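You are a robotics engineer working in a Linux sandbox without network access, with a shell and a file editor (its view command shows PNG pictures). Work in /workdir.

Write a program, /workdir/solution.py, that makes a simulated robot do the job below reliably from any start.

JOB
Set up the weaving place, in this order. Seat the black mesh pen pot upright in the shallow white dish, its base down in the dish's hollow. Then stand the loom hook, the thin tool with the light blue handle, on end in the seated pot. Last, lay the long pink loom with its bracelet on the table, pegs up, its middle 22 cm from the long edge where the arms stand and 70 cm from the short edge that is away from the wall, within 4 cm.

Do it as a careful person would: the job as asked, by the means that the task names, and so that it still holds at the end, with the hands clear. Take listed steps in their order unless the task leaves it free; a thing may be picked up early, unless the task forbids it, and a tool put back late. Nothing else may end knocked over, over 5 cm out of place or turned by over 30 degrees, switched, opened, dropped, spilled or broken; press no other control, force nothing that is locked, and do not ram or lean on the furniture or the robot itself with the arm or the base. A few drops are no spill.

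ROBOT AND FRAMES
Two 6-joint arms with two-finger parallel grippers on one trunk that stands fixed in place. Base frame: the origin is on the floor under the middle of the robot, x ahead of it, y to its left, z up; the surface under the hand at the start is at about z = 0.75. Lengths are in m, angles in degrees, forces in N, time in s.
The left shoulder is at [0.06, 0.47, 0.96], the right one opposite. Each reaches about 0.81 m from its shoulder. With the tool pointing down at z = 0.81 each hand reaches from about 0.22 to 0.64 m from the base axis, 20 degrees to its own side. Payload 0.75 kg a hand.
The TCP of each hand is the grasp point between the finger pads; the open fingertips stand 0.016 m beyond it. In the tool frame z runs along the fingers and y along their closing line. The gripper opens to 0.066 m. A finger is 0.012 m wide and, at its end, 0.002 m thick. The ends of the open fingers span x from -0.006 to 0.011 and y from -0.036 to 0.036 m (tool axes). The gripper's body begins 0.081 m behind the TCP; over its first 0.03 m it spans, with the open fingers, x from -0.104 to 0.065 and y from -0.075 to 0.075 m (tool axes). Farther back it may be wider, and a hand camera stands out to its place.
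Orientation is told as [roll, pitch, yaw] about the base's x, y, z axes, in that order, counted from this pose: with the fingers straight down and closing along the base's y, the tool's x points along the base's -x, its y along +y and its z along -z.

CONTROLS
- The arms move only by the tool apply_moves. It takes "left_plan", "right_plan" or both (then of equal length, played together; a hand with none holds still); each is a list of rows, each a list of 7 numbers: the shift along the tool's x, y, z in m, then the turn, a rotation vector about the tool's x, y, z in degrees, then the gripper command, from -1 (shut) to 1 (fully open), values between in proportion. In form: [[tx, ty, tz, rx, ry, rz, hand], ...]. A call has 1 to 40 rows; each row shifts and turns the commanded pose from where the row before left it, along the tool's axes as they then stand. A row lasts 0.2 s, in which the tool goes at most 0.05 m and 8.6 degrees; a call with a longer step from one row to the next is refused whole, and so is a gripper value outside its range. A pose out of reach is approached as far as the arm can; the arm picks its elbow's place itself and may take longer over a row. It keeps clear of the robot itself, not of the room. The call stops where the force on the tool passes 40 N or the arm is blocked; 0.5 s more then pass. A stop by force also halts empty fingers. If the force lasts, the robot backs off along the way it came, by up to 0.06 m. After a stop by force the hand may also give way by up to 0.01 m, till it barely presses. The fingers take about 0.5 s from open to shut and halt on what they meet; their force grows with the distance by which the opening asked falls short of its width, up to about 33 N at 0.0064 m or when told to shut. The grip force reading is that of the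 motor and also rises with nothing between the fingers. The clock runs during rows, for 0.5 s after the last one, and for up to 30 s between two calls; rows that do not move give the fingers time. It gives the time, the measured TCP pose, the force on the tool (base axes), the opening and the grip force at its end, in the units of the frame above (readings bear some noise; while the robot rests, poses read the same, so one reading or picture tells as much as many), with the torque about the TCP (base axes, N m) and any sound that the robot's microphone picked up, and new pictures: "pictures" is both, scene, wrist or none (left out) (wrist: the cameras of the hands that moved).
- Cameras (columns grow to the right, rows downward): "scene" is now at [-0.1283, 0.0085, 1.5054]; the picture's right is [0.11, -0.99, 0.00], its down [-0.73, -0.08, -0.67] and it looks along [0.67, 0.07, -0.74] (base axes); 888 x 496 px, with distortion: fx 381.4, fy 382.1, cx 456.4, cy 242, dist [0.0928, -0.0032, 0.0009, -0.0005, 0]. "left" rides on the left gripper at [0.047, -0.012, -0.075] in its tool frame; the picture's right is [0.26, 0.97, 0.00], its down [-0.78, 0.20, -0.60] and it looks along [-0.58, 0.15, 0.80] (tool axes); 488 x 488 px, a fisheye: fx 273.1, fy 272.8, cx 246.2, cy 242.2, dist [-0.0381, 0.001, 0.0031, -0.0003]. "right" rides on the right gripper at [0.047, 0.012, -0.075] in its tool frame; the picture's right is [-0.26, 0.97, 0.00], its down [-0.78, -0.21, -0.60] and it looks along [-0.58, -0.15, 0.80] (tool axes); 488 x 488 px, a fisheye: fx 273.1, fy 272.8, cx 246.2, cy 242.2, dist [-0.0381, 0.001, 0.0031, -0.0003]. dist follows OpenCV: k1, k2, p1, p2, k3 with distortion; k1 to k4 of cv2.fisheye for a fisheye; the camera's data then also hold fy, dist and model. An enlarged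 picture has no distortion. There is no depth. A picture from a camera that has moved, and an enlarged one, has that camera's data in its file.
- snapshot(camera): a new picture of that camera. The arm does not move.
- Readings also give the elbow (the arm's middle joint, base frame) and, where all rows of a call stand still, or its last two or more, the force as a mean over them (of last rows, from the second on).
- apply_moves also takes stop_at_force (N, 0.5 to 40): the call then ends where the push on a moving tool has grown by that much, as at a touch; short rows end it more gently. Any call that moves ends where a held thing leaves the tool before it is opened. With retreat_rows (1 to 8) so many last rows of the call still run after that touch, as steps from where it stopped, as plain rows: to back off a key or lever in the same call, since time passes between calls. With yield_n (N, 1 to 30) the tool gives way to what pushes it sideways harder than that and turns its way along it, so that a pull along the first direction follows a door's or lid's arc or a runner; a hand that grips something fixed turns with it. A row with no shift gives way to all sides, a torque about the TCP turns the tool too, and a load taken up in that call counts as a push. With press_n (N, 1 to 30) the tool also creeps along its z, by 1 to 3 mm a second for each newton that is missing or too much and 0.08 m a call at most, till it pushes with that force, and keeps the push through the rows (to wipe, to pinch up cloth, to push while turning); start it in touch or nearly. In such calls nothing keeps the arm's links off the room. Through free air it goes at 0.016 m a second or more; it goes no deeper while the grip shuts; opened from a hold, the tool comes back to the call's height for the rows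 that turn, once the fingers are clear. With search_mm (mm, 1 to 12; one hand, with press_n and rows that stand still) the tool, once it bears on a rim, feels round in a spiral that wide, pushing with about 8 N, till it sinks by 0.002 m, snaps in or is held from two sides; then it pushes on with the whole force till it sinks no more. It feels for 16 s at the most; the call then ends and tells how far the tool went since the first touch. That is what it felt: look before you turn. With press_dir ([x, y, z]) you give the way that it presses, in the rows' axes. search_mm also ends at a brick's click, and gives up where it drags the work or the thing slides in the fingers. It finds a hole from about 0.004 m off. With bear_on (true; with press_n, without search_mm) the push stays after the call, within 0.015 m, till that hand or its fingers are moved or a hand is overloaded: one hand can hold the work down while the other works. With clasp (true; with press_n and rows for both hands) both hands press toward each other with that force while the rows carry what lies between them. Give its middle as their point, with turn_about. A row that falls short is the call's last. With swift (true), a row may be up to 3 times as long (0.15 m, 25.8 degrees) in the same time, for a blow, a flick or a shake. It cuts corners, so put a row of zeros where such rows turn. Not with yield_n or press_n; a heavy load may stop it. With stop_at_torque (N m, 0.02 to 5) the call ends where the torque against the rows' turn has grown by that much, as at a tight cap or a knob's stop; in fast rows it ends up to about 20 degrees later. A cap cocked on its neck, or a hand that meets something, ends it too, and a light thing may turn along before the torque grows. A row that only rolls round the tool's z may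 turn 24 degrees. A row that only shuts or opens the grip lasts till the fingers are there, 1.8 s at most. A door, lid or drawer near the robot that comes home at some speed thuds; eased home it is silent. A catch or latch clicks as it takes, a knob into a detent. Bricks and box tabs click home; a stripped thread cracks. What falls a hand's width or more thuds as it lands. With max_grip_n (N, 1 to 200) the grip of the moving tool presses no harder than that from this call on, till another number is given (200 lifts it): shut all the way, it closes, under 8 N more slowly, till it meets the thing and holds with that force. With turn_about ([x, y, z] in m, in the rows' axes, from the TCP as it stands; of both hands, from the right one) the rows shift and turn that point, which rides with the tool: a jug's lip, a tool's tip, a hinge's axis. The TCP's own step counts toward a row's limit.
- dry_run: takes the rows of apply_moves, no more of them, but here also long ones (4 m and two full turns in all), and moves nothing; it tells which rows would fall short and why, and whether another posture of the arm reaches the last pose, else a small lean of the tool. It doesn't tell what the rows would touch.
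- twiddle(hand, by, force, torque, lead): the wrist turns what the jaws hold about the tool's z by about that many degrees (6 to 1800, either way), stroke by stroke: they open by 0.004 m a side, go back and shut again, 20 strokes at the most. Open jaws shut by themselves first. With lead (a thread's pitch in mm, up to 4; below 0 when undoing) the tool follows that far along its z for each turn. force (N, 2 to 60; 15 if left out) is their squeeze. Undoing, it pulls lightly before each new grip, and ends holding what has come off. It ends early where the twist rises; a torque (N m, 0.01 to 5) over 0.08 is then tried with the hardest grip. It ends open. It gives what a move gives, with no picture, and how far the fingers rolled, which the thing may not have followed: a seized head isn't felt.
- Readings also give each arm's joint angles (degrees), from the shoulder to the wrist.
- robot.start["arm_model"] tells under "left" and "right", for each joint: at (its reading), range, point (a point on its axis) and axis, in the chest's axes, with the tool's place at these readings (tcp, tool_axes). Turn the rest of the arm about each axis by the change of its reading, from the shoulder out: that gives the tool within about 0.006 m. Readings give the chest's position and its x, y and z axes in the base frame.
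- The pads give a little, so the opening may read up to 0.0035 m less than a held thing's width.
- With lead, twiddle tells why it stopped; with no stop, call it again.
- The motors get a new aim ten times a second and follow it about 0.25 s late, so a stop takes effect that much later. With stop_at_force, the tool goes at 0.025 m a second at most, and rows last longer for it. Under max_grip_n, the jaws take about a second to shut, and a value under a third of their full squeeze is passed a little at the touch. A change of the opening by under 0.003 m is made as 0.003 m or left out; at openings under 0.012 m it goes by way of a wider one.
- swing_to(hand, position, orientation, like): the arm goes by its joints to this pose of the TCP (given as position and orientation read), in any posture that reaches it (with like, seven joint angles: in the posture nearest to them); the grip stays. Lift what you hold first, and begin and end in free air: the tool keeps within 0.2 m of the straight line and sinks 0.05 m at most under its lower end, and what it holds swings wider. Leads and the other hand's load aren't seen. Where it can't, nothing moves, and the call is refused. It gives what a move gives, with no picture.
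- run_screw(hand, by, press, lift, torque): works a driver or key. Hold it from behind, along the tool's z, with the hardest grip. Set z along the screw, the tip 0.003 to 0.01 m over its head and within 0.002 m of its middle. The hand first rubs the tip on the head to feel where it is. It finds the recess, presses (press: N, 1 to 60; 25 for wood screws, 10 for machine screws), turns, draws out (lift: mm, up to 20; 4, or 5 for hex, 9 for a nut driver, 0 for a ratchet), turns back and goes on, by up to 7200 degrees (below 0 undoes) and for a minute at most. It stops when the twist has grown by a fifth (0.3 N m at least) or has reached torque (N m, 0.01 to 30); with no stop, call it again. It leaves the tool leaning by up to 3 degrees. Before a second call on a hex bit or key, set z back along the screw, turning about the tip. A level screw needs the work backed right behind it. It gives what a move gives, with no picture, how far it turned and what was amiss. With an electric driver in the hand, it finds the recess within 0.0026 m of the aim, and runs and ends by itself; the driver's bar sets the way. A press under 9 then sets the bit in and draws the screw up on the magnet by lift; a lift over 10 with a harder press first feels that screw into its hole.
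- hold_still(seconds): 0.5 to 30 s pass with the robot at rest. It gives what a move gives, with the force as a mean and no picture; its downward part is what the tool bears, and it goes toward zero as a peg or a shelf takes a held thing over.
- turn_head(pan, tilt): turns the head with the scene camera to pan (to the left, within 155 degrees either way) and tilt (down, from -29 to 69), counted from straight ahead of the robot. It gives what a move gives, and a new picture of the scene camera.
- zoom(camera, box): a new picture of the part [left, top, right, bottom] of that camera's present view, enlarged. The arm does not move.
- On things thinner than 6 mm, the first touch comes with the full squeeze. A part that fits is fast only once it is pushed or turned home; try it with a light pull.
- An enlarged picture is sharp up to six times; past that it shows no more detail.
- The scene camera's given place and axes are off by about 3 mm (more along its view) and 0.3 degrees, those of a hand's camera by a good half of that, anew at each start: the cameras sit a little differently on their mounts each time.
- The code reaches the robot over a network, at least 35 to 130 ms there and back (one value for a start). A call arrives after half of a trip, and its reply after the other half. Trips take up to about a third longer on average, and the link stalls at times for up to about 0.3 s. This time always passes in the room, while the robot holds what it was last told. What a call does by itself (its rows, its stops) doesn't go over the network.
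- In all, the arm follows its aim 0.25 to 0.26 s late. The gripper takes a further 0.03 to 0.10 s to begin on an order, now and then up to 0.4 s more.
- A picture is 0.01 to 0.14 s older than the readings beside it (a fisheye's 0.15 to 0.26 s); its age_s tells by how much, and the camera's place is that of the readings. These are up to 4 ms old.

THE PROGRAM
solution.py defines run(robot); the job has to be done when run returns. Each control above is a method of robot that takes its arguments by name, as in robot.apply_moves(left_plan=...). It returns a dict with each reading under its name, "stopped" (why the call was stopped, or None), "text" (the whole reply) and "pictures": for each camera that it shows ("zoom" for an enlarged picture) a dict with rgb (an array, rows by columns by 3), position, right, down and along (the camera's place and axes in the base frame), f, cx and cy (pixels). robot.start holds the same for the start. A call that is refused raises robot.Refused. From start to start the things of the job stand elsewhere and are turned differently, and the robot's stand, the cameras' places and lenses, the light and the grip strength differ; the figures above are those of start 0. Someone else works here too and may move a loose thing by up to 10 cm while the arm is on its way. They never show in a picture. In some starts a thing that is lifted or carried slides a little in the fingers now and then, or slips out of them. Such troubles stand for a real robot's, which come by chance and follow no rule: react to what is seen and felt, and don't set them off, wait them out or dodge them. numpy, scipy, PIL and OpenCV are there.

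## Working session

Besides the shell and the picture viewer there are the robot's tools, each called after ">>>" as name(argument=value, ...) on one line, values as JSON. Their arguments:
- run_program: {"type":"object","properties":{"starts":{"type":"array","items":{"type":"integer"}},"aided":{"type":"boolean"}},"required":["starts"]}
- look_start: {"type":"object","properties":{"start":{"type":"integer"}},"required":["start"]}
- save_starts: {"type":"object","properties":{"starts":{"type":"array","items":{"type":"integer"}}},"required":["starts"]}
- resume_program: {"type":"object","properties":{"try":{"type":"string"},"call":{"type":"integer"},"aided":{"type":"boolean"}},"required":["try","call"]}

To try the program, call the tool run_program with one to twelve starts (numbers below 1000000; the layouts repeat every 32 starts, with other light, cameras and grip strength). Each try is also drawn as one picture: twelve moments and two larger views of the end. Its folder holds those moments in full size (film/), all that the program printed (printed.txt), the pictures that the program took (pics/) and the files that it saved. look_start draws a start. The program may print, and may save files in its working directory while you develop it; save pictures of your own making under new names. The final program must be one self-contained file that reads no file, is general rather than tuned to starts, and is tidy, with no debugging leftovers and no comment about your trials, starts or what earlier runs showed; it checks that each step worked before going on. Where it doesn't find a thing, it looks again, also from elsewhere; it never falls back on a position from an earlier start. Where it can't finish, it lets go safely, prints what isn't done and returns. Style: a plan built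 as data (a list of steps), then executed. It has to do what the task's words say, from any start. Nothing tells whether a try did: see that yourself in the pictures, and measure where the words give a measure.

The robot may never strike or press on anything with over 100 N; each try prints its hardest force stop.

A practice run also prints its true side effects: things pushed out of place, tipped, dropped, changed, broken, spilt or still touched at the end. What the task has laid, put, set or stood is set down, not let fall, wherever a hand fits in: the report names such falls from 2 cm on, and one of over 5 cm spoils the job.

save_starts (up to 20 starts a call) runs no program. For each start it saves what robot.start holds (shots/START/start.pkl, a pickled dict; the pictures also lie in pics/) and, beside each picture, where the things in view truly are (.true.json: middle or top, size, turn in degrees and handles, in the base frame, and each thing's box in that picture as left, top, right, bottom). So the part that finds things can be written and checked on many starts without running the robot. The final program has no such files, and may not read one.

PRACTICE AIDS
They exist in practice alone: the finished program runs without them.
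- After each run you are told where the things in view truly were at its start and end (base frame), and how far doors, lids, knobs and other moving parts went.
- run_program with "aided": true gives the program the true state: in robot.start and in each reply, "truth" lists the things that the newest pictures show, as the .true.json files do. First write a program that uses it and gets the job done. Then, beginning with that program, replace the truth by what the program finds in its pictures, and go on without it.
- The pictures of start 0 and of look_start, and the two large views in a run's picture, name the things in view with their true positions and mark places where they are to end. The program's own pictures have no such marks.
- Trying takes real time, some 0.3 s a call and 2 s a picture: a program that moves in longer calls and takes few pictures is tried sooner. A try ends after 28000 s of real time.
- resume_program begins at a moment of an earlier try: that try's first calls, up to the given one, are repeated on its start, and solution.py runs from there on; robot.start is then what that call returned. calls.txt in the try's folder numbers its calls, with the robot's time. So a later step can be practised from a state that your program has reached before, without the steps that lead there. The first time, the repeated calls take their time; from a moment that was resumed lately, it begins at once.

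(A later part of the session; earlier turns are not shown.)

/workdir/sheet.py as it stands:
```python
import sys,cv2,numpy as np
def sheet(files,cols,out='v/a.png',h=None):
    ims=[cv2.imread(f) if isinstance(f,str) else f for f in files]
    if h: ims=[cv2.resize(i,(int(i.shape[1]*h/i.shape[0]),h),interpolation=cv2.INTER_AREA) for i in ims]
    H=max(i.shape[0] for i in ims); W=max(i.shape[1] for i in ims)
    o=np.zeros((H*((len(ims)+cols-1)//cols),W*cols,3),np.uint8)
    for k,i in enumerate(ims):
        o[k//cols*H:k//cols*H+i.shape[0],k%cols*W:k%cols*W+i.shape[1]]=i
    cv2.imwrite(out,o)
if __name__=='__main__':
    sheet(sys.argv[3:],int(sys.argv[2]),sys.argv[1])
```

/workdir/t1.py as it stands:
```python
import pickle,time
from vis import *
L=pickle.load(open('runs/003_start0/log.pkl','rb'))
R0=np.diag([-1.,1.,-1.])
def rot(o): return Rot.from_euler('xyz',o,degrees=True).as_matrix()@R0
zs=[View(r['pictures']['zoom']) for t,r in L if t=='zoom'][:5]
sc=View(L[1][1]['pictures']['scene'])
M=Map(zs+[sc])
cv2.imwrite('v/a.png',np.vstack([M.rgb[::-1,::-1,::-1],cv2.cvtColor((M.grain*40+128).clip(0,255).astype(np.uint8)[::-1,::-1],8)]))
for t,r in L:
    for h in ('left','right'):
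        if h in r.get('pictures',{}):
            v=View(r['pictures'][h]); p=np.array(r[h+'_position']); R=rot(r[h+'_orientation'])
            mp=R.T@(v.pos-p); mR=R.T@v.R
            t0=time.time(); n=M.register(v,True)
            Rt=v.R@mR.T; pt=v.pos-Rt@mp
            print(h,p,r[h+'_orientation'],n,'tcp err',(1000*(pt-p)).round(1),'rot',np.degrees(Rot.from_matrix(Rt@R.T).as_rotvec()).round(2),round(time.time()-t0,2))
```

View /workdir/v/a.png

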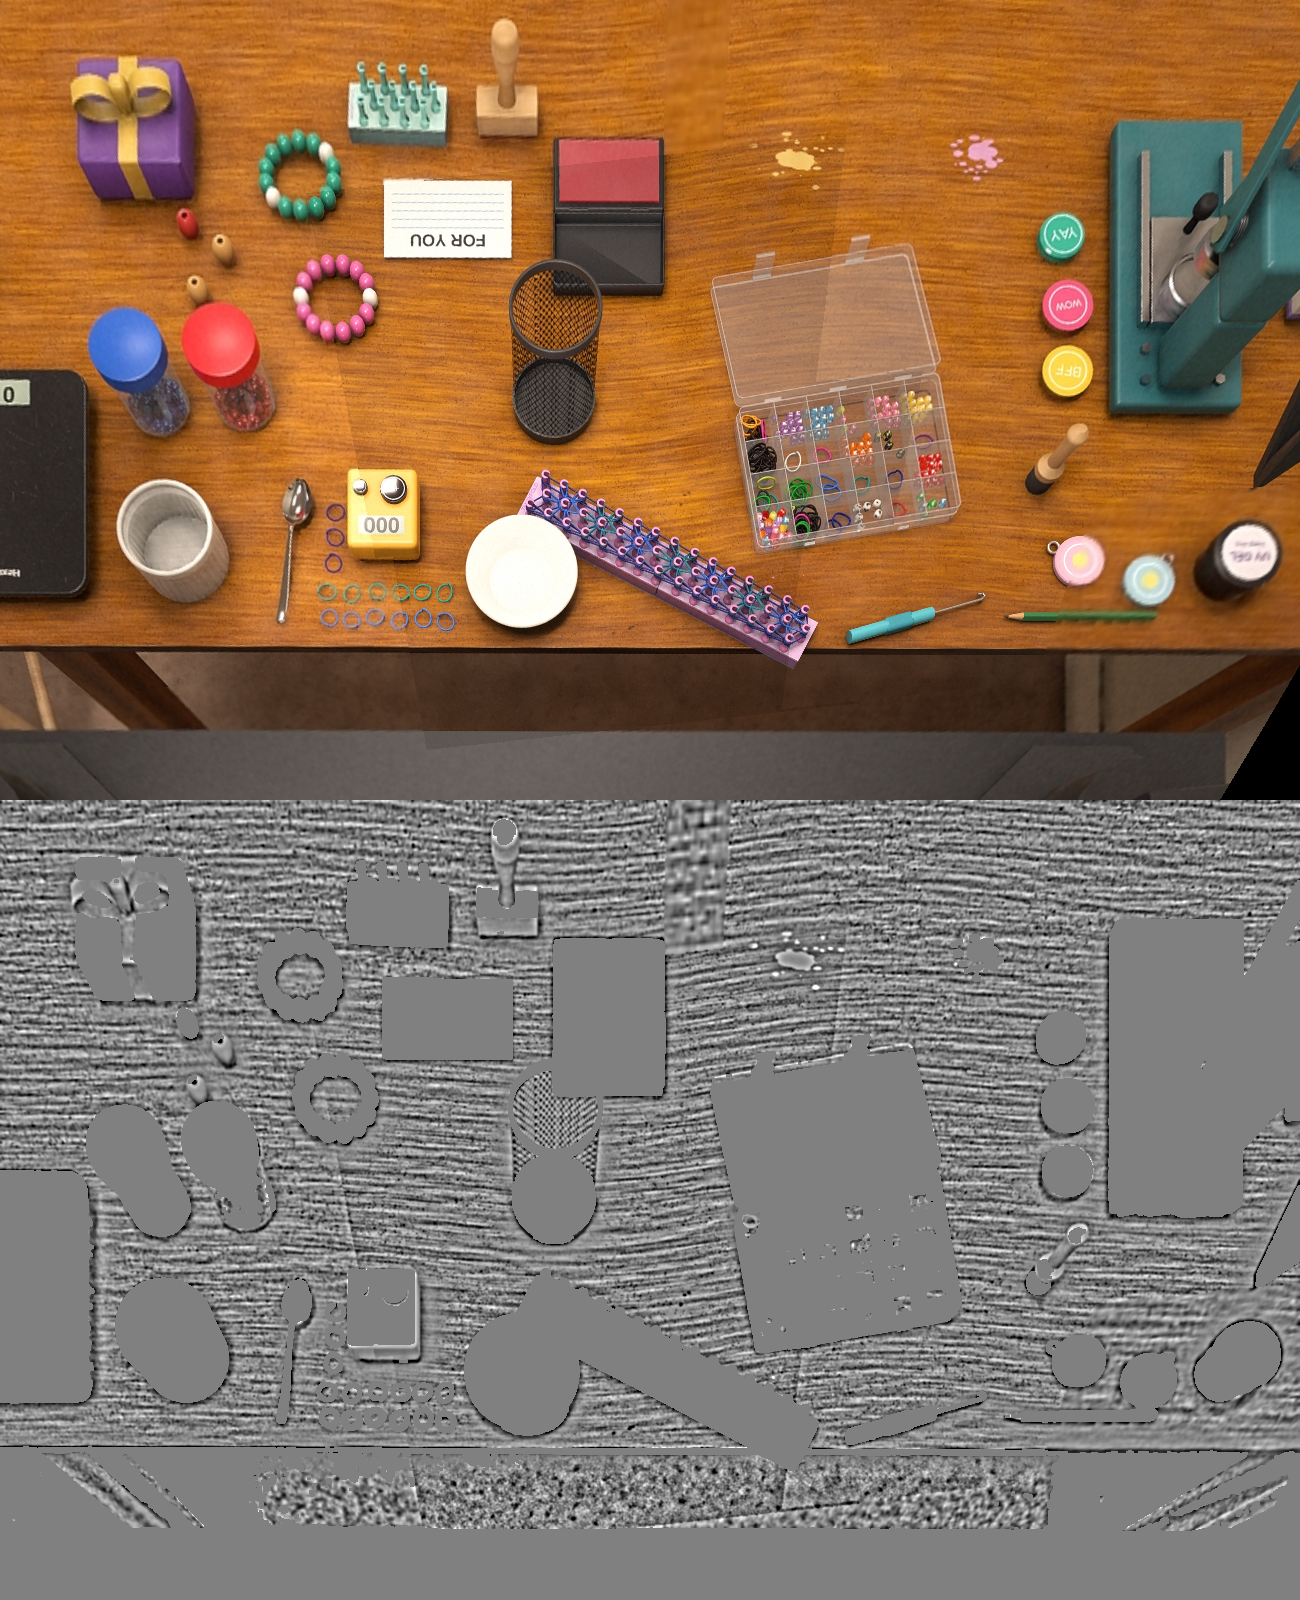

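```bash
cd /workdir; cat > solution.py <<'EOF'
import numpy as np, pickle
from scipy.spatial.transform import Rotation as Rot
R0=np.diag([-1.,1.,-1.])
def rot(o): return Rot.from_euler('xyz',o,degrees=True).as_matrix()@R0
def pose(az,tilt): return Rot.from_euler('YZ'[::-1],[az,-tilt],degrees=True).as_matrix()@R0
LOG=[]
def run(robot):
    st={'r':robot.start}
    cmd={h:(np.array(robot.start[h+'_position']),rot(robot.start[h+'_orientation'])) for h in ('left','right')}
    def keep(tag,r):
        LOG.append((tag,r)); return r
    def show(tag,r,h):
        print(tag,r['time'],'err',(1000*(np.array(r[h+'_position'])-cmd[h][0])).round(1),np.degrees(Rot.from_matrix(rot(r[h+'_orientation'])@cmd[h][1].T).as_rotvec()).round(1),r[h+'_wrist_force'],r[h+'_opening'],r[h+'_joint angles'],r['stopped'])
    def rows_to(h,p,Rb,g,step):
        p0,Ra=cmd[h]
        rv=Rot.from_matrix(Ra.T@Rb).as_rotvec(); d=np.array(p)-p0
        n=int(max(1,np.ceil(np.linalg.norm(d)/step),np.ceil(np.degrees(np.linalg.norm(rv))/6)))
        rows=[];R=Ra
        for i in range(n):
            rows.append([*map(float,R.T@d/n),*map(float,np.degrees(rv/n)),g]); R=R@Rot.from_rotvec(rv/n).as_matrix()
        return rows
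    def move(h,p,Rb=None,g=1,pictures='none',step=0.03,rest=0,**kw):
        if Rb is None: Rb=cmd[h][1]
        rows=rows_to(h,p,Rb,g,step)+[[0]*6+[g]]*rest
        r=robot.apply_moves(**{h+'_plan':rows},pictures=pictures,**kw); st['r']=r
        cmd[h]=(np.array(p),Rb)
        show(f'{h}->{np.round(p,3)}',r,h); return keep('move',r)
    move('left',[0.30,0.45,1.05],pose(0,0))
    move('right',[0.30,-0.47,1.08],pose(0,0))
    r=keep('head',robot.turn_head(pan=0,tilt=50))
    for box in ([300,150,596,315],[520,170,816,335]):
        r=keep('map',robot.zoom(camera='scene',box=box))
    print(robot.dry_run(left_plan=rows_to('left',[0.50,0.03,1.0],pose(0,0),1,1))['text'])
    print(robot.dry_run(left_plan=rows_to('left',[0.50,0.1,0.95],pose(-40,45),1,1)))
    move('left',[0.50,0.1,0.95],pose(-40,45))
    for k in range(3):
        r=robot.hold_still(seconds=0.5); show('hold',r,'left')
    keep('snap',robot.snapshot(camera='left'))
    keep('zoom',robot.zoom(camera='scene',box=[300,110,520,234]))
    p=np.array([0.54,0.05,0.89])
    move('left',p,rest=2,pictures='wrist')
    keep('zoom',robot.zoom(camera='scene',box=[330,140,550,264]))
    for ax in range(3):
        for s in (1,1,1,-1,-1,-1,-1,-1,1,1):
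            p=p+np.eye(3)[ax]*0.002*s; move('left',p,rest=1)
    move('left',[0.39,0.05,0.90],pose(-55,45),rest=2,pictures='wrist',g=-0.9)
    keep('zoom',robot.zoom(camera='scene',box=[330,190,550,314]))
    move('left',[0.30,0.45,1.05],pose(0,0))
    move('right',[0.36,-0.05,0.95],pose(55,45))
    move('right',[0.36,0.0,0.90],pose(58,90),rest=2,pictures='both')
    keep('zoom',robot.zoom(camera='scene',box=[400,190,660,336]))
    move('right',[0.36,-0.05,0.95],pose(55,45))
    move('right',[0.37,-0.118,0.83],pose(63,30),rest=2,pictures='both')
    keep('zoom',robot.zoom(camera='scene',box=[400,190,660,336]))
    pickle.dump(LOG,open('log.pkl','wb'))
EOF
```

```text
(no output)
```

>>> run_program(starts=[0], aided=true)

```text
start 0: the program ran to its end; ended at 62 s after 54 calls; force stops 0; side effects: none; picture: runs/004_start0/film.png
truly, at the start (base frame, m): pen pot middle [0.542, -0.006, 0.799], turned -21.0 degrees; dish top [0.36, 0.025, 0.758], turned -90.0 degrees; loom hook middle [0.328, -0.369, 0.756], turned -74.0 degrees; pot top [0.542, -0.006, 0.754], turned -21.0 degrees; pink peg loom middle [0.37, -0.118, 0.765], turned -27.0 degrees; craft table top [0.58, -0.19, 0.75], turned -90.0 degrees; starburst bracelet middle [0.37, -0.12, 0.774], turned -27.0 degrees; loom band middle [0.421, -0.256, 0.764], turned -101.0 degrees; loom band middle [0.413, -0.26, 0.761], turned -88.0 degrees; loom band middle [0.446, -0.246, 0.757], turned -81.0 degrees; loom band middle [0.444, -0.25, 0.758], turned -80.0 degrees; loom band middle [0.425, -0.292, 0.754], turned -81.0 degrees; loom band middle [0.453, -0.283, 0.754], turned -80.0 degrees; loom band middle [0.463, -0.278, 0.753], turned -81.0 degrees; clear bead box middle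 [0.475, -0.295, 0.76], turned -80.0 degrees; rubber band middle [0.325, 0.102, 0.751]
truly, at the end (base frame, m): pen pot middle [0.542, -0.006, 0.799], turned -21.0 degrees; dish top [0.36, 0.025, 0.758], turned -90.0 degrees; loom hook middle [0.328, -0.369, 0.756], turned -74.0 degrees; pot top [0.542, -0.006, 0.754], turned -21.0 degrees; pink peg loom middle [0.37, -0.118, 0.765], turned -27.0 degrees; starburst bracelet middle [0.37, -0.12, 0.774], turned -27.0 degrees; letter bead middle [0.398, -0.215, 0.761], turned 116.0 degrees; letter bead middle [0.404, -0.211, 0.761], turned -65.0 degrees; letter bead middle [0.4, -0.223, 0.761], turned -83.0 degrees; letter bead middle [0.414, -0.21, 0.762], turned -169.0 degrees; letter bead middle [0.408, -0.218, 0.761], turned -2.0 degrees; letter bead middle [0.403, -0.23, 0.762], turned -88.0 degrees; letter bead middle [0.409, -0.224, 0.762], turned 0.0 degrees; letter bead middle [0.416, -0.218, 0.762], turned -61.0 degrees; letter bead middle [0.422, -0.208, 0.762], turned 10.0 degrees; letter bead middle [0.398, -0.213, 0.755], turned -75.0 degrees
truly, parts that move: count key slides from 0 (shut) to 2 (open) mm: -0 at the start, -0 to -0 on the way, -0 at the end; clear key slides from 0 (shut) to 2 (open) mm: -0 at the start, -0 to -0 on the way, -0 at the end; ink pad lid turns from 0 (shut) to 180 (open) degrees: 180 at the start, 180 to 180 on the way, 180 at the end
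.54  0.048 0.89 ] 35.6 err [-1.2  0.  -1.5] [0.  0.6 0. ] [-10.7, 7.9, 0.5] 0.066 [41.7, 37.2, 0.0, 78.8, -3.0, 19.5, 4.3] None
left->[0.54 0.05 0.89] 36.7 err [-1.1 -2.  -1.4] [ 0.   0.6 -0.1] [-1.6, -0.9, 0.9] 0.066 [41.7, 37.2, 0.0, 78.8, -2.7, 19.5, 3.9] None
left->[0.54  0.05  0.892] 37.7 err [-1.  -2.  -3.4] [ 0.   0.6 -0.1] [-3.3, 2.0, -0.3] 0.066 [41.6, 37.2, 0.0, 78.8, -2.6, 19.5, 3.8] None
left->[0.54  0.05  0.894] 38.7 err [-1.1 -1.7 -5.7] [ 0.1  0.7 -0.1] [2.0, -0.7, -1.8] 0.066 [41.6, 37.2, 0.0, 78.8, -2.6, 19.6, 3.8] None
left->[0.54  0.05  0.896] 39.7 err [-1.5 -1.3 -7.9] [ 0.3  0.9 -0.1] [-3.0, 3.1, -3.2] 0.066 [41.6, 37.2, 0.0, 78.8, -2.5, 19.9, 3.7] None
left->[0.54  0.05  0.894] 40.7 err [-1.4 -1.3 -5.8] [ 0.3  0.9 -0.1] [1.1, -0.3, -0.9] 0.066 [41.6, 37.2, 0.0, 78.8, -2.5, 19.9, 3.7] None
left->[0.54  0.05  0.892] 41.8 err [-1.1 -1.5 -3.4] [ 0.2  0.8 -0.1] [1.1, -1.9, 1.1] 0.066 [41.6, 37.2, 0.0, 78.8, -2.5, 19.8, 3.7] None
left->[0.54 0.05 0.89] 42.8 err [-0.9 -1.8 -0.9] [0.1 0.6 0. ] [1.4, -1.9, 2.4] 0.066 [41.6, 37.2, 0.0, 78.8, -2.6, 19.6, 3.8] None
left->[0.54  0.05  0.888] 43.8 err [-0.5 -2.1  1.5] [-0.   0.4  0. ] [0.4, -0.5, 3.4] 0.066 [41.6, 37.2, 0.0, 78.8, -2.7, 19.3, 3.8] None
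left->[0.54  0.05  0.886] 44.8 err [ 0.1 -2.3  3.9] [-0.3  0.2  0. ] [4.0, -1.9, 4.7] 0.066 [41.6, 37.2, 0.0, 78.8, -2.9, 19.0, 4.1] None
left->[0.54  0.05  0.888] 45.8 err [ 0.  -2.2  1.6] [-0.3  0.2  0. ] [1.0, -1.4, 2.1] 0.066 [41.6, 37.2, 0.0, 78.9, -2.9, 19.0, 4.1] None
left->[0.54 0.05 0.89] 46.9 err [ 0.2 -2.1 -0.8] [-0.2  0.3  0. ] [6.4, -5.3, 1.0] 0.066 [41.6, 37.2, 0.0, 78.9, -2.9, 19.0, 4.1] None
left->[0.39 0.05 0.9 ] 49.1 err [  0.4   0.2 -11.5] [0.8 1.2 0.1] [11.9, -13.2, -5.1] 0.0026 [50.5, 20.7, 0.0, 107.7, 23.2, 8.8, -25.8] None
left->[0.3  0.45 1.05] 53.0 err [ 0.4  0.3 -8. ] [-1.1  1.4 -0.3] [1.0, -0.2, -9.7] 0.066 [3.7, -21.3, 0.0, 115.0, 1.2, 87.6, 3.3] None
right->[ 0.36 -0.05  0.95] 56.7 err [-2.5 -6.1  1.9] [-0.3  0.1 -0.4] [-9.0, -11.3, 0.4] 0.066 [54.2, 9.9, 0.0, 110.4, 0.9, 15.0, -1.2] None
right->[0.36 0.   0.9 ] 57.7 err [  0.5 -40.9  49.8] [-30.9  19.7  -2.5] [2.3, 1.1, 7.1] 0.066 [54.9, 11.5, 0.0, 113.6, 10.8, 1.5, -11.6] None
right->[ 0.36 -0.05  0.95] 60.1 err [ 16.2 -10.3  59.6] [-30.8  20.2  -2.2] [-14.5, -16.9, -6.9] 0.066 [53.0, 27.0, 0.0, 61.7, -1.6, 83.2, -0.3] None
right->[ 0.37  -0.118  0.83 ] 62.1 err [-19.7 -58.5 104.4] [-32.2  21.2  -2.3] [14.6, 14.3, 1.2] 0.066 [44.8, 19.9, 0.0, 87.6, 1.0, 81.6, -15.2] None
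```

```bash
cd /workdir; head -34 runs/004_start0/printed.txt | cut -c1-600; python3 -c "
import pickle
L=pickle.load(open('runs/004_start0/log.pkl','rb'))
print(L[-5][1]['text'])
"; ls runs/004_start0/pics/*.png
```

```text
left->[0.3  0.45 1.05] 3.2 err [ 0.8 -2.1 -2.1] [-0.7  0.5 -0.1] [13.4, -2.1, 6.0] 0.066 [4.6, -21.8, 0.0, 114.2, 0.7, 88.1, 4.5] None
right->[ 0.3  -0.47  1.08] 5.8 err [ 4.6  1.7 -3.1] [ 0.6  0.1 -0. ] [12.8, 1.0, 4.7] 0.066 [-0.2, -21.5, 0.0, 108.5, 0.6, 93.2, -0.2] None
left hand would fall short: row 1 (row 1: the arm is stretched; short by 0.077 m and 0.0 degrees; no clear posture reaches the last pose from here)
{'stopped': None, 'text': 'every row is in reach', 'every row is in reach': '', 'truth': [{'name': 'pen pot', 'centre': [0.542, -0.006, 0.799], 'size': [0.08, 0.08, 0.098], 'yaw': -21.0, 'tilt': 0, 'foot_top_z': [0.75, 0.848]}, {'name': 'dish', 'top': [0.36, 0.025, 0.758], 'size': [0.055, 0.055], 'yaw': -90.0}, {'name': 'loom hook', 'centre': [0.328, -0.369, 0.756], 'size': [0.143, 0.015, 0.012], 'yaw': -74.0, 'tilt': 0, 'foot_top_z': [0.75, 0.762]}, {'name': 'pot', 'top': [0.542, -0.006, 0.754], 'size': [0.055, 0.055], 'yaw': -21.0}, {'name': 'pink peg loom', 'centre': [0.37, -0.118, 0.765], 
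left->[0.5  0.1  0.95] 10.9 err [-2.2  3.1  0.7] [-0.1  0.4  0.2] [-13.0, 10.5, -0.2] 0.066 [39.9, 20.2, 0.0, 95.2, 0.5, 19.9, -0.1] None
hold 12.0 err [-1.4  2.   0.8] [-0.3  0.2  0.1] [-11.3, 9.7, 0.4] 0.066 [39.9, 20.4, 0.0, 95.0, 0.5, 19.7, -0.2] None
hold 13.1 err [-1.2  1.7  1. ] [-0.3  0.1  0.1] [-10.2, 9.3, 0.3] 0.066 [40.0, 20.4, 0.0, 94.9, 0.5, 19.6, -0.2] None
hold 14.2 err [-1.   1.4  1. ] [-0.3  0.1  0.1] [-9.1, 7.8, 1.3] 0.066 [40.0, 20.4, 0.0, 94.9, 0.5, 19.6, -0.2] None
left->[0.54 0.05 0.89] 16.1 err [0.3 0.8 2.6] [-0.3  0.1  0. ] [-14.9, 14.7, 1.0] 0.066 [41.4, 36.6, 0.0, 79.5, -2.6, 18.9, 3.6] None
left->[0.542 0.05  0.89 ] 17.3 err [-0.6 -0.4  3. ] [-0.4 -0.   0. ] [-17.3, 14.5, 0.1] 0.066 [41.4, 36.8, 0.0, 79.1, -2.5, 19.0, 3.5] None
left->[0.544 0.05  0.89 ] 18.3 err [-2.  -1.4  3.1] [-0.4 -0.  -0.1] [-17.3, 13.7, 0.8] 0.066 [41.4, 37.0, 0.0, 78.7, -2.1, 19.1, 3.0] None
left->[0.546 0.05  0.89 ] 19.3 err [-2.7 -1.6  3. ] [-0.4  0.1 -0.2] [-17.1, 13.3, 0.9] 0.066 [41.3, 37.2, 0.0, 78.3, -1.8, 19.3, 2.7] None
left->[0.544 0.05  0.89 ] 20.3 err [-0.5 -1.6  3.1] [-0.5 -0.  -0.2] [-8.8, 6.1, 1.7] 0.066 [41.3, 37.2, 0.0, 78.3, -1.8, 19.3, 2.7] None
left->[0.542 0.05  0.89 ] 21.4 err [ 1.8 -1.2  2.9] [-0.4 -0.   0. ] [4.4, -2.4, 4.4] 0.066 [41.3, 37.2, 0.0, 78.3, -2.2, 19.3, 3.2] None
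left->[0.54 0.05 0.89] 22.4 err [ 2.5 -0.8  0.5] [-0.3  0.1  0. ] [9.4, -5.7, 2.7] 0.066 [41.3, 37.2, 0.0, 78.7, -2.5, 19.0, 3.5] None
left->[0.538 0.05  0.89 ] 23.4 err [ 2.  -1.2 -2.2] [-0.2  0.2  0.1] [9.6, -7.4, 1.8] 0.066 [41.6, 37.2, 0.0, 79.2, -3.0, 18.7, 4.1] None
left->[0.536 0.05  0.89 ] 24.4 err [ 1.7 -0.7 -5.1] [-0.   0.4  0.1] [12.9, -10.3, 0.9] 0.066 [41.7, 37.2, 0.0, 79.7, -3.3, 18.5, 4.6] None
left->[0.538 0.05  0.89 ] 25.4 err [-0.7 -0.8 -5.3] [0.  0.5 0. ] [2.1, -2.8, -0.8] 0.066 [41.7, 37.2, 0.0, 79.7, -3.0, 18.5, 4.2] None
left->[0.54 0.05 0.89] 26.4 err [-2.7 -0.9 -5. ] [ 0.1  0.6 -0.1] [-13.7, 9.2, -2.3] 0.066 [41.7, 37.2, 0.0, 79.6, -2.9, 18.7, 4.1] None
left->[0.54  0.052 0.89 ] 27.5 err [-2.1 -2.5 -4.8] [ 0.   0.5 -0.2] [3.1, -3.6, 0.1] 0.066 [41.6, 37.2, 0.0, 79.6, -2.6, 18.7, 3.6] None
left->[0.54  0.054 0.89 ] 28.5 err [-1.  -3.1 -5.4] [ 0.1  0.6 -0.1] [10.7, -10.2, 0.0] 0.066 [41.4, 37.2, 0.0, 79.7, -2.0, 18.6, 3.0] None
left->[0.54  0.056 0.89 ] 29.5 err [-1.3 -2.3 -8.3] [ 0.2  0.8 -0.2] [11.9, -13.0, -1.8] 0.066 [41.2, 37.2, 0.0, 80.3, -1.6, 18.3, 2.5] None
left->[0.54  0.054 0.89 ] 30.5 err [-1.2 -0.1 -8.3] [ 0.2  0.7 -0.1] [-0.8, 2.1, -3.0] 0.066 [41.2, 37.2, 0.0, 80.3, -1.7, 18.3, 2.5] None
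left->[0.54  0.052 0.89 ] 31.6 err [-1.1  1.8 -8. ] [0.3 0.7 0.1] [-5.4, 6.7, -4.0] 0.066 [41.2, 37.2, 0.0, 80.2, -2.2, 18.3, 3.2] None
left->[0.54 0.05 0.89] 32.6 err [-1.1  2.6 -6.7] [0.2 0.6 0.1] [-10.6, 10.2, -2.2] 0.066 [41.3, 37.2, 0.0, 79.9, -2.4, 18.6, 3.4] None
left->[0.54  0.048 0.89 ] 33.6 err [-0.3  1.7 -2.6] [-0.   0.4  0. ] [-12.9, 12.5, -2.0] 0.066 [41.5, 37.2, 0.0, 79.3, -2.8, 18.9, 3.9] None
left->[0.54  0.046 0.89 ] 34.6 err [-1.2  2.4 -1.7] [0.  0.6 0.1] [-12.5, 13.7, -0.5] 0.066 [41.7, 37.2, 0.0, 78.9, -3.1, 19.5, 4.4] None
left->[0.54  0.048 0.89 ] 35.6 err [-1.2  0.  -1.5] [0.  0.6 0. ] [-10.7, 7.9, 0.5] 0.066 [41.7, 37.2, 0.0, 78.8, -3.0, 19.5, 4.3] None
left->[0.54 0.05 0.89] 36.7 err [-1.1 -2.  -1.4] [ 0.   0.6 -0.1] [-1.6, -0.9, 0.9] 0.066 [41.7, 37.2, 0.0, 78.8, -2.7, 19.5, 3.9] None
left->[0.54  0.05  0.892] 37.7 err [-1.  -2.  -3.4] [ 0.   0.6 -0.1] [-3.3, 2.0, -0.3] 0.066 [41.6, 37.2, 0.0, 78.8, -2.6, 19.5, 3.8] None
left->[0.54  0.05  0.894] 38.7 err [-1.1 -1.7 -5.7] [ 0.1  0.7 -0.1] [2.0, -0.7, -1.8] 0.066 [41.6, 37.2, 0.0, 78.8, -2.6, 19.6, 3.8] None
left->[0.54  0.05  0.896] 39.7 err [-1.5 -1.3 -7.9] [ 0.3  0.9 -0.1] [-3.0, 3.1, -3.2] 0.066 [41.6, 37.2, 0.0, 78.8, -2.5, 19.9, 3.7] None
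left->[0.54  0.05  0.894] 40.7 err [-1.4 -1.3 -5.8] [ 0.3  0.9 -0.1] [1.1, -0.3, -0.9] 0.066 [41.6, 37.2, 0.0, 78.8, -2.5, 19.9, 3.7] None
left->[0.54  0.05  0.892] 41.8 err [-1.1 -1.5 -3.4] [ 0.2  0.8 -0.1] [1.1, -1.9, 1.1] 0.066 [41.6, 37.2, 0.0, 78.8, -2.5, 19.8, 3.7] None
time: 57.7
left_position: [0.3009, 0.4503, 1.0437]
left_orientation: [-1.1, 1.1, -0.2]
left_wrist_force: [4.1, -0.8, -5.3]
left_torque: [-0.09, -0.17, 0.01]
left_opening: 0.066
left_gripper_force: 0.0
left_joint angles: [3.7, -21.4, 0.0, 114.8, 1.2, 87.7, 3.4]
left_elbow: [0.0059, 0.4742, 1.2608]
right_position: [0.3605, -0.0409, 0.9498]
right_orientation: [-0.8, -53.4, 56.2]
right_wrist_force: [2.3, 1.1, 7.1]
right_torque: [-0.36, 0.22, 0.08]
right_opening: 0.066
right_gripper_force: 0.0
right_joint angles: [54.9, 11.5, 0.0, 113.6, 10.8, 1.5, -11.6]
right_elbow: [0.128, -0.373, 1.242]
right hand out of reach, approached as far as the arm can: row 2 (row 2: the arm can't take that pose from this posture; short by 0.006 m and 4.0 degrees)
right joints allow a turn about the tool's z of: [290.0, -230.0]
chest position: [-0.0001, -0.0001, 0.9601]
chest axes: [[1.0, 0.0, 0.0], [0.0, 1.0, 0.0], [0.0, 0.0, 1.0]]
head pan, tilt: [0.0, 49.9]
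runs/004_start0/pics/000_left.png
runs/004_start0/pics/000_right.png
runs/004_start0/pics/000_scene.png
runs/004_start0/pics/004_scene.png
runs/004_start0/pics/005_zoom.png
runs/004_start0/pics/006_zoom.png
runs/004_start0/pics/014_left.png
runs/004_start0/pics/015_zoom.png
runs/004_start0/pics/016_left.png
runs/004_start0/pics/017_zoom.png
runs/004_start0/pics/054_left.png
runs/004_start0/pics/056_zoom.png
runs/004_start0/pics/060_right.png
runs/004_start0/pics/060_scene.png
runs/004_start0/pics/061_zoom.png
runs/004_start0/pics/063_right.png
runs/004_start0/pics/063_scene.png
runs/004_start0/pics/064_zoom.png
```

```bash
cd /workdir; cd runs/004_start0/pics; python3 ../../../sheet.py /workdir/v/a.png 2 015_zoom.png 017_zoom.png 056_zoom.png 061_zoom.png; python3 ../../../sheet.py /workdir/v/b.png 3 014_left.png 016_left.png 054_left.png; cd /workdir; sed -i 's/003_start0/004_start0/; s/^zs=.*/zs=[View(r["pictures"]["zoom"]) for t,r in L if t=="map"]/; s/^sc=.*/sc=View(L[2][1]["pictures"]["scene"])/; /imwrite/d' t1.py; python3 t1.py
```

```text
Traceback (most recent call last):
  File "/workdir/t1.py", line 12, in <module>
    v=View(r['pictures'][h]); p=np.array(r[h+'_position']); R=rot(r[h+'_orientation'])
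                                         ~^^^^^^^^^^^^^^^
KeyError: 'left_position'
```

View /workdir/v/a.png

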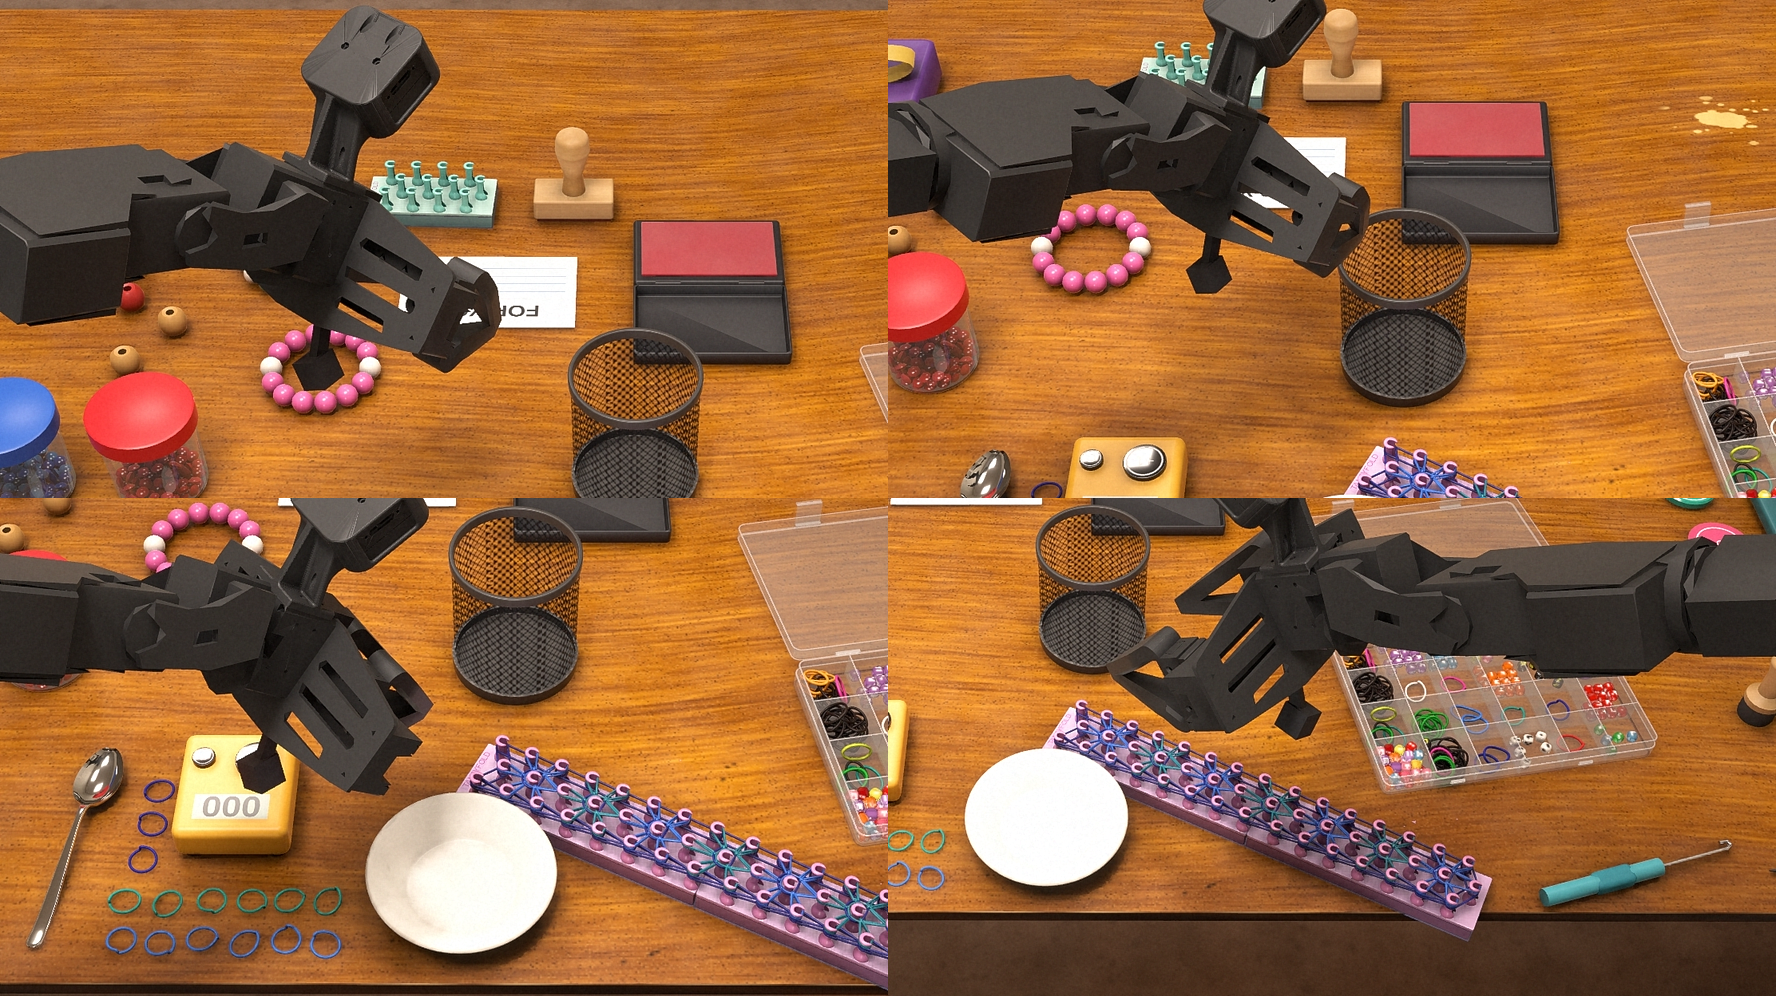

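View /workdir/v/b.png

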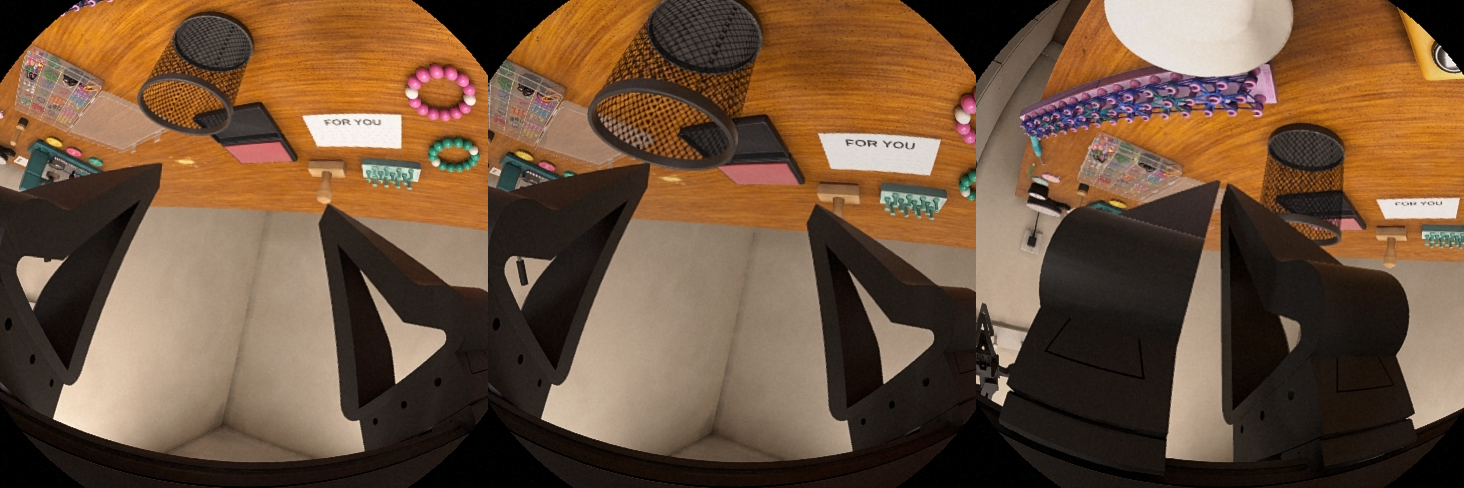

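```bash
cd /workdir; sed -i "s/        if h in r.get('pictures',{}):/        if h in r.get('pictures',{}) and 'time' in r and h+'_position' in r:/" t1.py; for th in 0.55 0.4 0.3; do sed -i "s/axis=-1)>0\.[0-9]*)/axis=-1)>$th)/" vis.py; echo $th; python3 t1.py; done
```

```text
0.55
   0 48 38 0.87 0.37 [-2.2  3.2  0.1] [-0.96 -0.04  0.69]
   1 65 62 0.93 0.33 [-1.6  3.   0.7] [-0.88  0.17  0.72]
   2 109 105 0.95 0.31 [-1.7  3.   0.7] [-0.9   0.15  0.71]
left [0.5403 0.0508 0.8926] [-0.4, -45.1, -39.7] 105 tcp err [-1.2  3.6  1.2] rot [-0.9   0.15  0.71] 0.38
   0 38 38 0.87 0.35 [-0.6  2.9  1. ] [-0.7   0.23  0.85]
   1 57 56 0.92 0.3 [-0.9  3.   0.9] [-0.74  0.19  0.88]
   2 92 88 0.93 0.22 [-0.9  2.8  0.9] [-0.71  0.18  0.89]
left [0.3904 0.0502 0.8885] [-0.7, -43.7, -54.4] 88 tcp err [0.  3.5 1.5] rot [-0.71  0.18  0.89] 0.33
   0 50 43 0.59 1.61 [-4.6 -0.5 -2. ] [ 1.13  1.36 -2.97]
   1 73 62 0.83 0.61 [-0.7 -3.   1.7] [ 1.47  2.45 -2.67]
   2 102 92 0.86 0.32 [ 0.1 -3.6  3.2] [ 1.51  2.77 -2.59]
right [ 0.3605 -0.0409  0.9498] [-0.8, -53.4, 56.2] 92 tcp err [ 2.6 -6.1  2. ] rot [ 1.51  2.77 -2.59] 0.33
   0 79 74 0.67 0.63 [ 0.7 -0.1  5.9] [ 1.76  2.2  -2.76]
   1 118 112 0.82 0.34 [-0.1  0.6  5.7] [ 1.65  2.02 -2.76]
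   2 204 194 0.83 0.34 [0.1 0.4 5.7] [ 1.68  2.07 -2.75]
right [ 0.3503 -0.1765  0.9344] [3.3, 8.4, 60.0] 194 tcp err [-1.6  1.7  5.7] rot [ 1.68  2.07 -2.75] 0.38
0.4
   0 78 53 0.75 0.61 [-1.4  2.5  1.2] [-0.71  0.28  0.73]
   1 93 84 0.92 0.43 [-1.7  2.8  0.9] [-0.81  0.19  0.73]
   2 148 132 0.92 0.33 [-1.7  2.8  0.9] [-0.84  0.18  0.72]
left [0.5403 0.0508 0.8926] [-0.4, -45.1, -39.7] 132 tcp err [-1.2  3.5  1.3] rot [-0.84  0.18  0.72] 0.44
   0 72 71 0.82 0.46 [-0.9  2.6  1. ] [-0.64  0.19  0.94]
   1 111 109 0.89 0.36 [-0.9  2.2  1.4] [-0.57  0.24  1.  ]
   2 185 177 0.88 0.38 [-0.9  2.3  1.3] [-0.59  0.23  0.99]
left [0.3904 0.0502 0.8885] [-0.7, -43.7, -54.4] 177 tcp err [0.1 3.1 1.7] rot [-0.59  0.23  0.99] 0.43
   0 60 53 0.6 1.34 [-2.4 -2.3  0.6] [ 1.3   2.02 -2.69]
   1 89 76 0.83 0.5 [ 0.1 -3.5  2.6] [ 1.49  2.68 -2.57]
   2 127 118 0.86 0.32 [ 0.5 -3.5  3.6] [ 1.47  2.86 -2.58]
right [ 0.3605 -0.0409  0.9498] [-0.8, -53.4, 56.2] 118 tcp err [ 3.  -6.   2.2] rot [ 1.47  2.86 -2.58] 0.37
   0 79 74 0.67 0.63 [ 0.7 -0.1  5.9] [ 1.76  2.2  -2.76]
   1 118 112 0.82 0.34 [-0.1  0.6  5.7] [ 1.65  2.02 -2.76]
   2 204 194 0.83 0.34 [0.1 0.4 5.7] [ 1.68  2.07 -2.75]
right [ 0.3503 -0.1765  0.9344] [3.3, 8.4, 60.0] 194 tcp err [-1.6  1.7  5.7] rot [ 1.68  2.07 -2.75] 0.43
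0.3
   0 78 53 0.75 0.61 [-1.4  2.5  1.2] [-0.71  0.28  0.73]
   1 93 84 0.92 0.43 [-1.7  2.8  0.9] [-0.81  0.19  0.73]
   2 148 132 0.92 0.33 [-1.7  2.8  0.9] [-0.84  0.18  0.72]
left [0.5403 0.0508 0.8926] [-0.4, -45.1, -39.7] 132 tcp err [-1.2  3.5  1.3] rot [-0.84  0.18  0.72] 0.45
   0 73 72 0.82 0.45 [-0.8  2.6  1. ] [-0.63  0.2   0.94]
   1 114 112 0.88 0.36 [-1.   2.2  1.4] [-0.57  0.24  1.  ]
   2 189 180 0.88 0.38 [-0.9  2.3  1.3] [-0.58  0.23  0.99]
left [0.3904 0.0502 0.8885] [-0.7, -43.7, -54.4] 180 tcp err [0.1 3.  1.7] rot [-0.58  0.23  0.99] 0.44
   0 60 53 0.6 1.34 [-2.4 -2.3  0.6] [ 1.3   2.02 -2.69]
   1 89 76 0.83 0.5 [ 0.1 -3.5  2.6] [ 1.49  2.68 -2.57]
   2 127 118 0.86 0.32 [ 0.5 -3.5  3.6] [ 1.47  2.86 -2.58]
right [ 0.3605 -0.0409  0.9498] [-0.8, -53.4, 56.2] 118 tcp err [ 3.  -6.   2.2] rot [ 1.47  2.86 -2.58] 0.39
   0 79 74 0.67 0.63 [ 0.7 -0.1  5.9] [ 1.76  2.2  -2.76]
   1 118 112 0.82 0.34 [-0.1  0.6  5.7] [ 1.65  2.02 -2.76]
   2 204 194 0.83 0.34 [0.1 0.4 5.7] [ 1.68  2.07 -2.75]
right [ 0.3503 -0.1765  0.9344] [3.3, 8.4, 60.0] 194 tcp err [-1.6  1.7  5.7] rot [ 1.68  2.07 -2.75] 0.42
```

```bash
cd /workdir; cat > solution.py <<'EOF'
import numpy as np, pickle
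from scipy.spatial.transform import Rotation as Rot
np.set_printoptions(suppress=True,linewidth=200)
R0=np.diag([-1.,1.,-1.])
def rot(o): return Rot.from_euler('xyz',o,degrees=True).as_matrix()@R0
def E(s,*a): return Rot.from_euler(s,a,degrees=True).as_matrix()
L1,L2,L3=0.30594,0.3,0.1998
S={'left':np.array([0.06,0.47,0.96]),'right':np.array([0.06,-0.47,0.96])}
def fk(h,q):
    a,b=np.radians([q[1]+11.31,q[1]+q[2]])
    R=E('ZY',q[0],q[1]+q[2])@E('ZYZ',*q[3:])
    r=L1*np.sin(a)+L2*np.sin(b); z=L1*np.cos(a)+L2*np.cos(b); az=np.radians(q[0])
    return S[h]+[r*np.cos(az),r*np.sin(az),z]+L3*R[:,2],R
def planar(h,p,tilt,roll):
    d=np.array(p)-S[h]; az=np.degrees(np.arctan2(d[1],d[0])); t=np.radians(tilt)
    r=np.hypot(*d[:2])-L3*np.sin(t); z=d[2]+L3*np.cos(t); D=np.hypot(r,z); m=np.arctan2(r,z)
    a=np.degrees(m-np.arccos((L1**2+D*D-L2**2)/(2*L1*D))); b=np.degrees(m+np.arccos((L2**2+D*D-L1**2)/(2*L2*D)))
    return np.array([az,a-11.31,b-a+11.31,0,180-tilt-b,roll])
SG={'left':np.array([-1,1,1,-1,1,-1]),'right':np.ones(6)}
LOG=[]
def run(robot):
    Q={}
    def meas(r,h): return np.delete(r[h+'_joint angles'],2)*SG[h]
    def show(tag,r,h):
        q=meas(r,h); p,R=fk(h,q)
        print(tag,r['time'],'q',q,'off',(Q[h]-q).round(1),'fkerr',(1000*(p-r[h+'_position'])).round(1),r['stopped'],'REACH' if 'reach' in r['text'] else '')
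        LOG.append((tag,r,h,Q[h].copy()))
    def swing(h,q):
        p,R=fk(h,q); Q[h]=q
        r=robot.swing_to(hand=h,position=list(map(float,p)),orientation=list(map(float,Rot.from_matrix(R@R0).as_euler('xyz',degrees=True))),like=list(map(float,np.insert(q*SG[h],2,0))))
        show('swing',r,h); return r
    def go(h,q,g=1,rest=2,pictures='none',step=4):
        n=int(max(1,np.ceil(np.abs((q-Q[h])*[1,1,1,.7,.7,.7]).max()/step)))
        rows=[]; p0,Ra=fk(h,Q[h])
        for i in range(1,n+1):
            p,R=fk(h,Q[h]+(q-Q[h])*i/n)
            rows.append([*map(float,Ra.T@(p-p0)),*map(float,np.degrees(Rot.from_matrix(Ra.T@R).as_rotvec())),g]); p0,Ra=p,R
        r=robot.apply_moves(**{h+'_plan':rows+[[0]*6+[g]]*rest},pictures=pictures); d=q-Q[h]; Q[h]=q
        show('go '+str(d.round(1)),r,h); return r
    print(swing('left',planar('left',[0.30,0.47,1.05],0,0))['text'])
    swing('right',planar('right',[0.30,-0.47,1.08],0,0))
    r=robot.turn_head(pan=0,tilt=50); LOG.append(('head',r,0,0))
    for box in ([300,150,596,315],[520,170,816,335]):
        LOG.append(('map',robot.zoom(camera='scene',box=box),0,0))
    h='right'
    go(h,planar(h,[0.36,-0.2,0.98],0,0),step=3)
    go(h,planar(h,[0.40,-0.2,0.92],20,0),pictures='wrist',step=3)
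    for j in range(6):
        for d in (3,-3,-3,3):
            go(h,Q[h]+np.eye(6)[j]*d,pictures='wrist' if j!=3 else 'none')
    q=Q[h].copy(); q[3]=0
    go(h,planar(h,[0.36,-0.15,0.98],30,0),step=3)
    go(h,planar(h,[0.36,-0.1,0.98],90,0),step=3)
    go(h,planar(h,[0.36,0.0,0.95],90,12),step=3,pictures='both')
    LOG.append(('zoom',robot.zoom(camera='scene',box=[400,190,660,336]),0,0))
    go(h,planar(h,[0.36,-0.1,0.98],90,0),step=3)
    go(h,planar(h,[0.36,-0.15,0.98],0,0),step=3)
    swing(h,planar(h,[0.36,-0.15,1.0],90,0))
    swing(h,planar(h,[0.30,-0.47,1.08],0,0))
    h='left'
    go(h,planar(h,[0.5,0.1,0.93],35,0),step=3,pictures='wrist')
    for j in (0,1,2,4,5):
        for d in (3,-3,-3,3):
            go(h,Q[h]+np.eye(6)[j]*d,pictures='wrist')
    pickle.dump(LOG,open('log.pkl','wb'))
EOF
```

```text
(no output)
```

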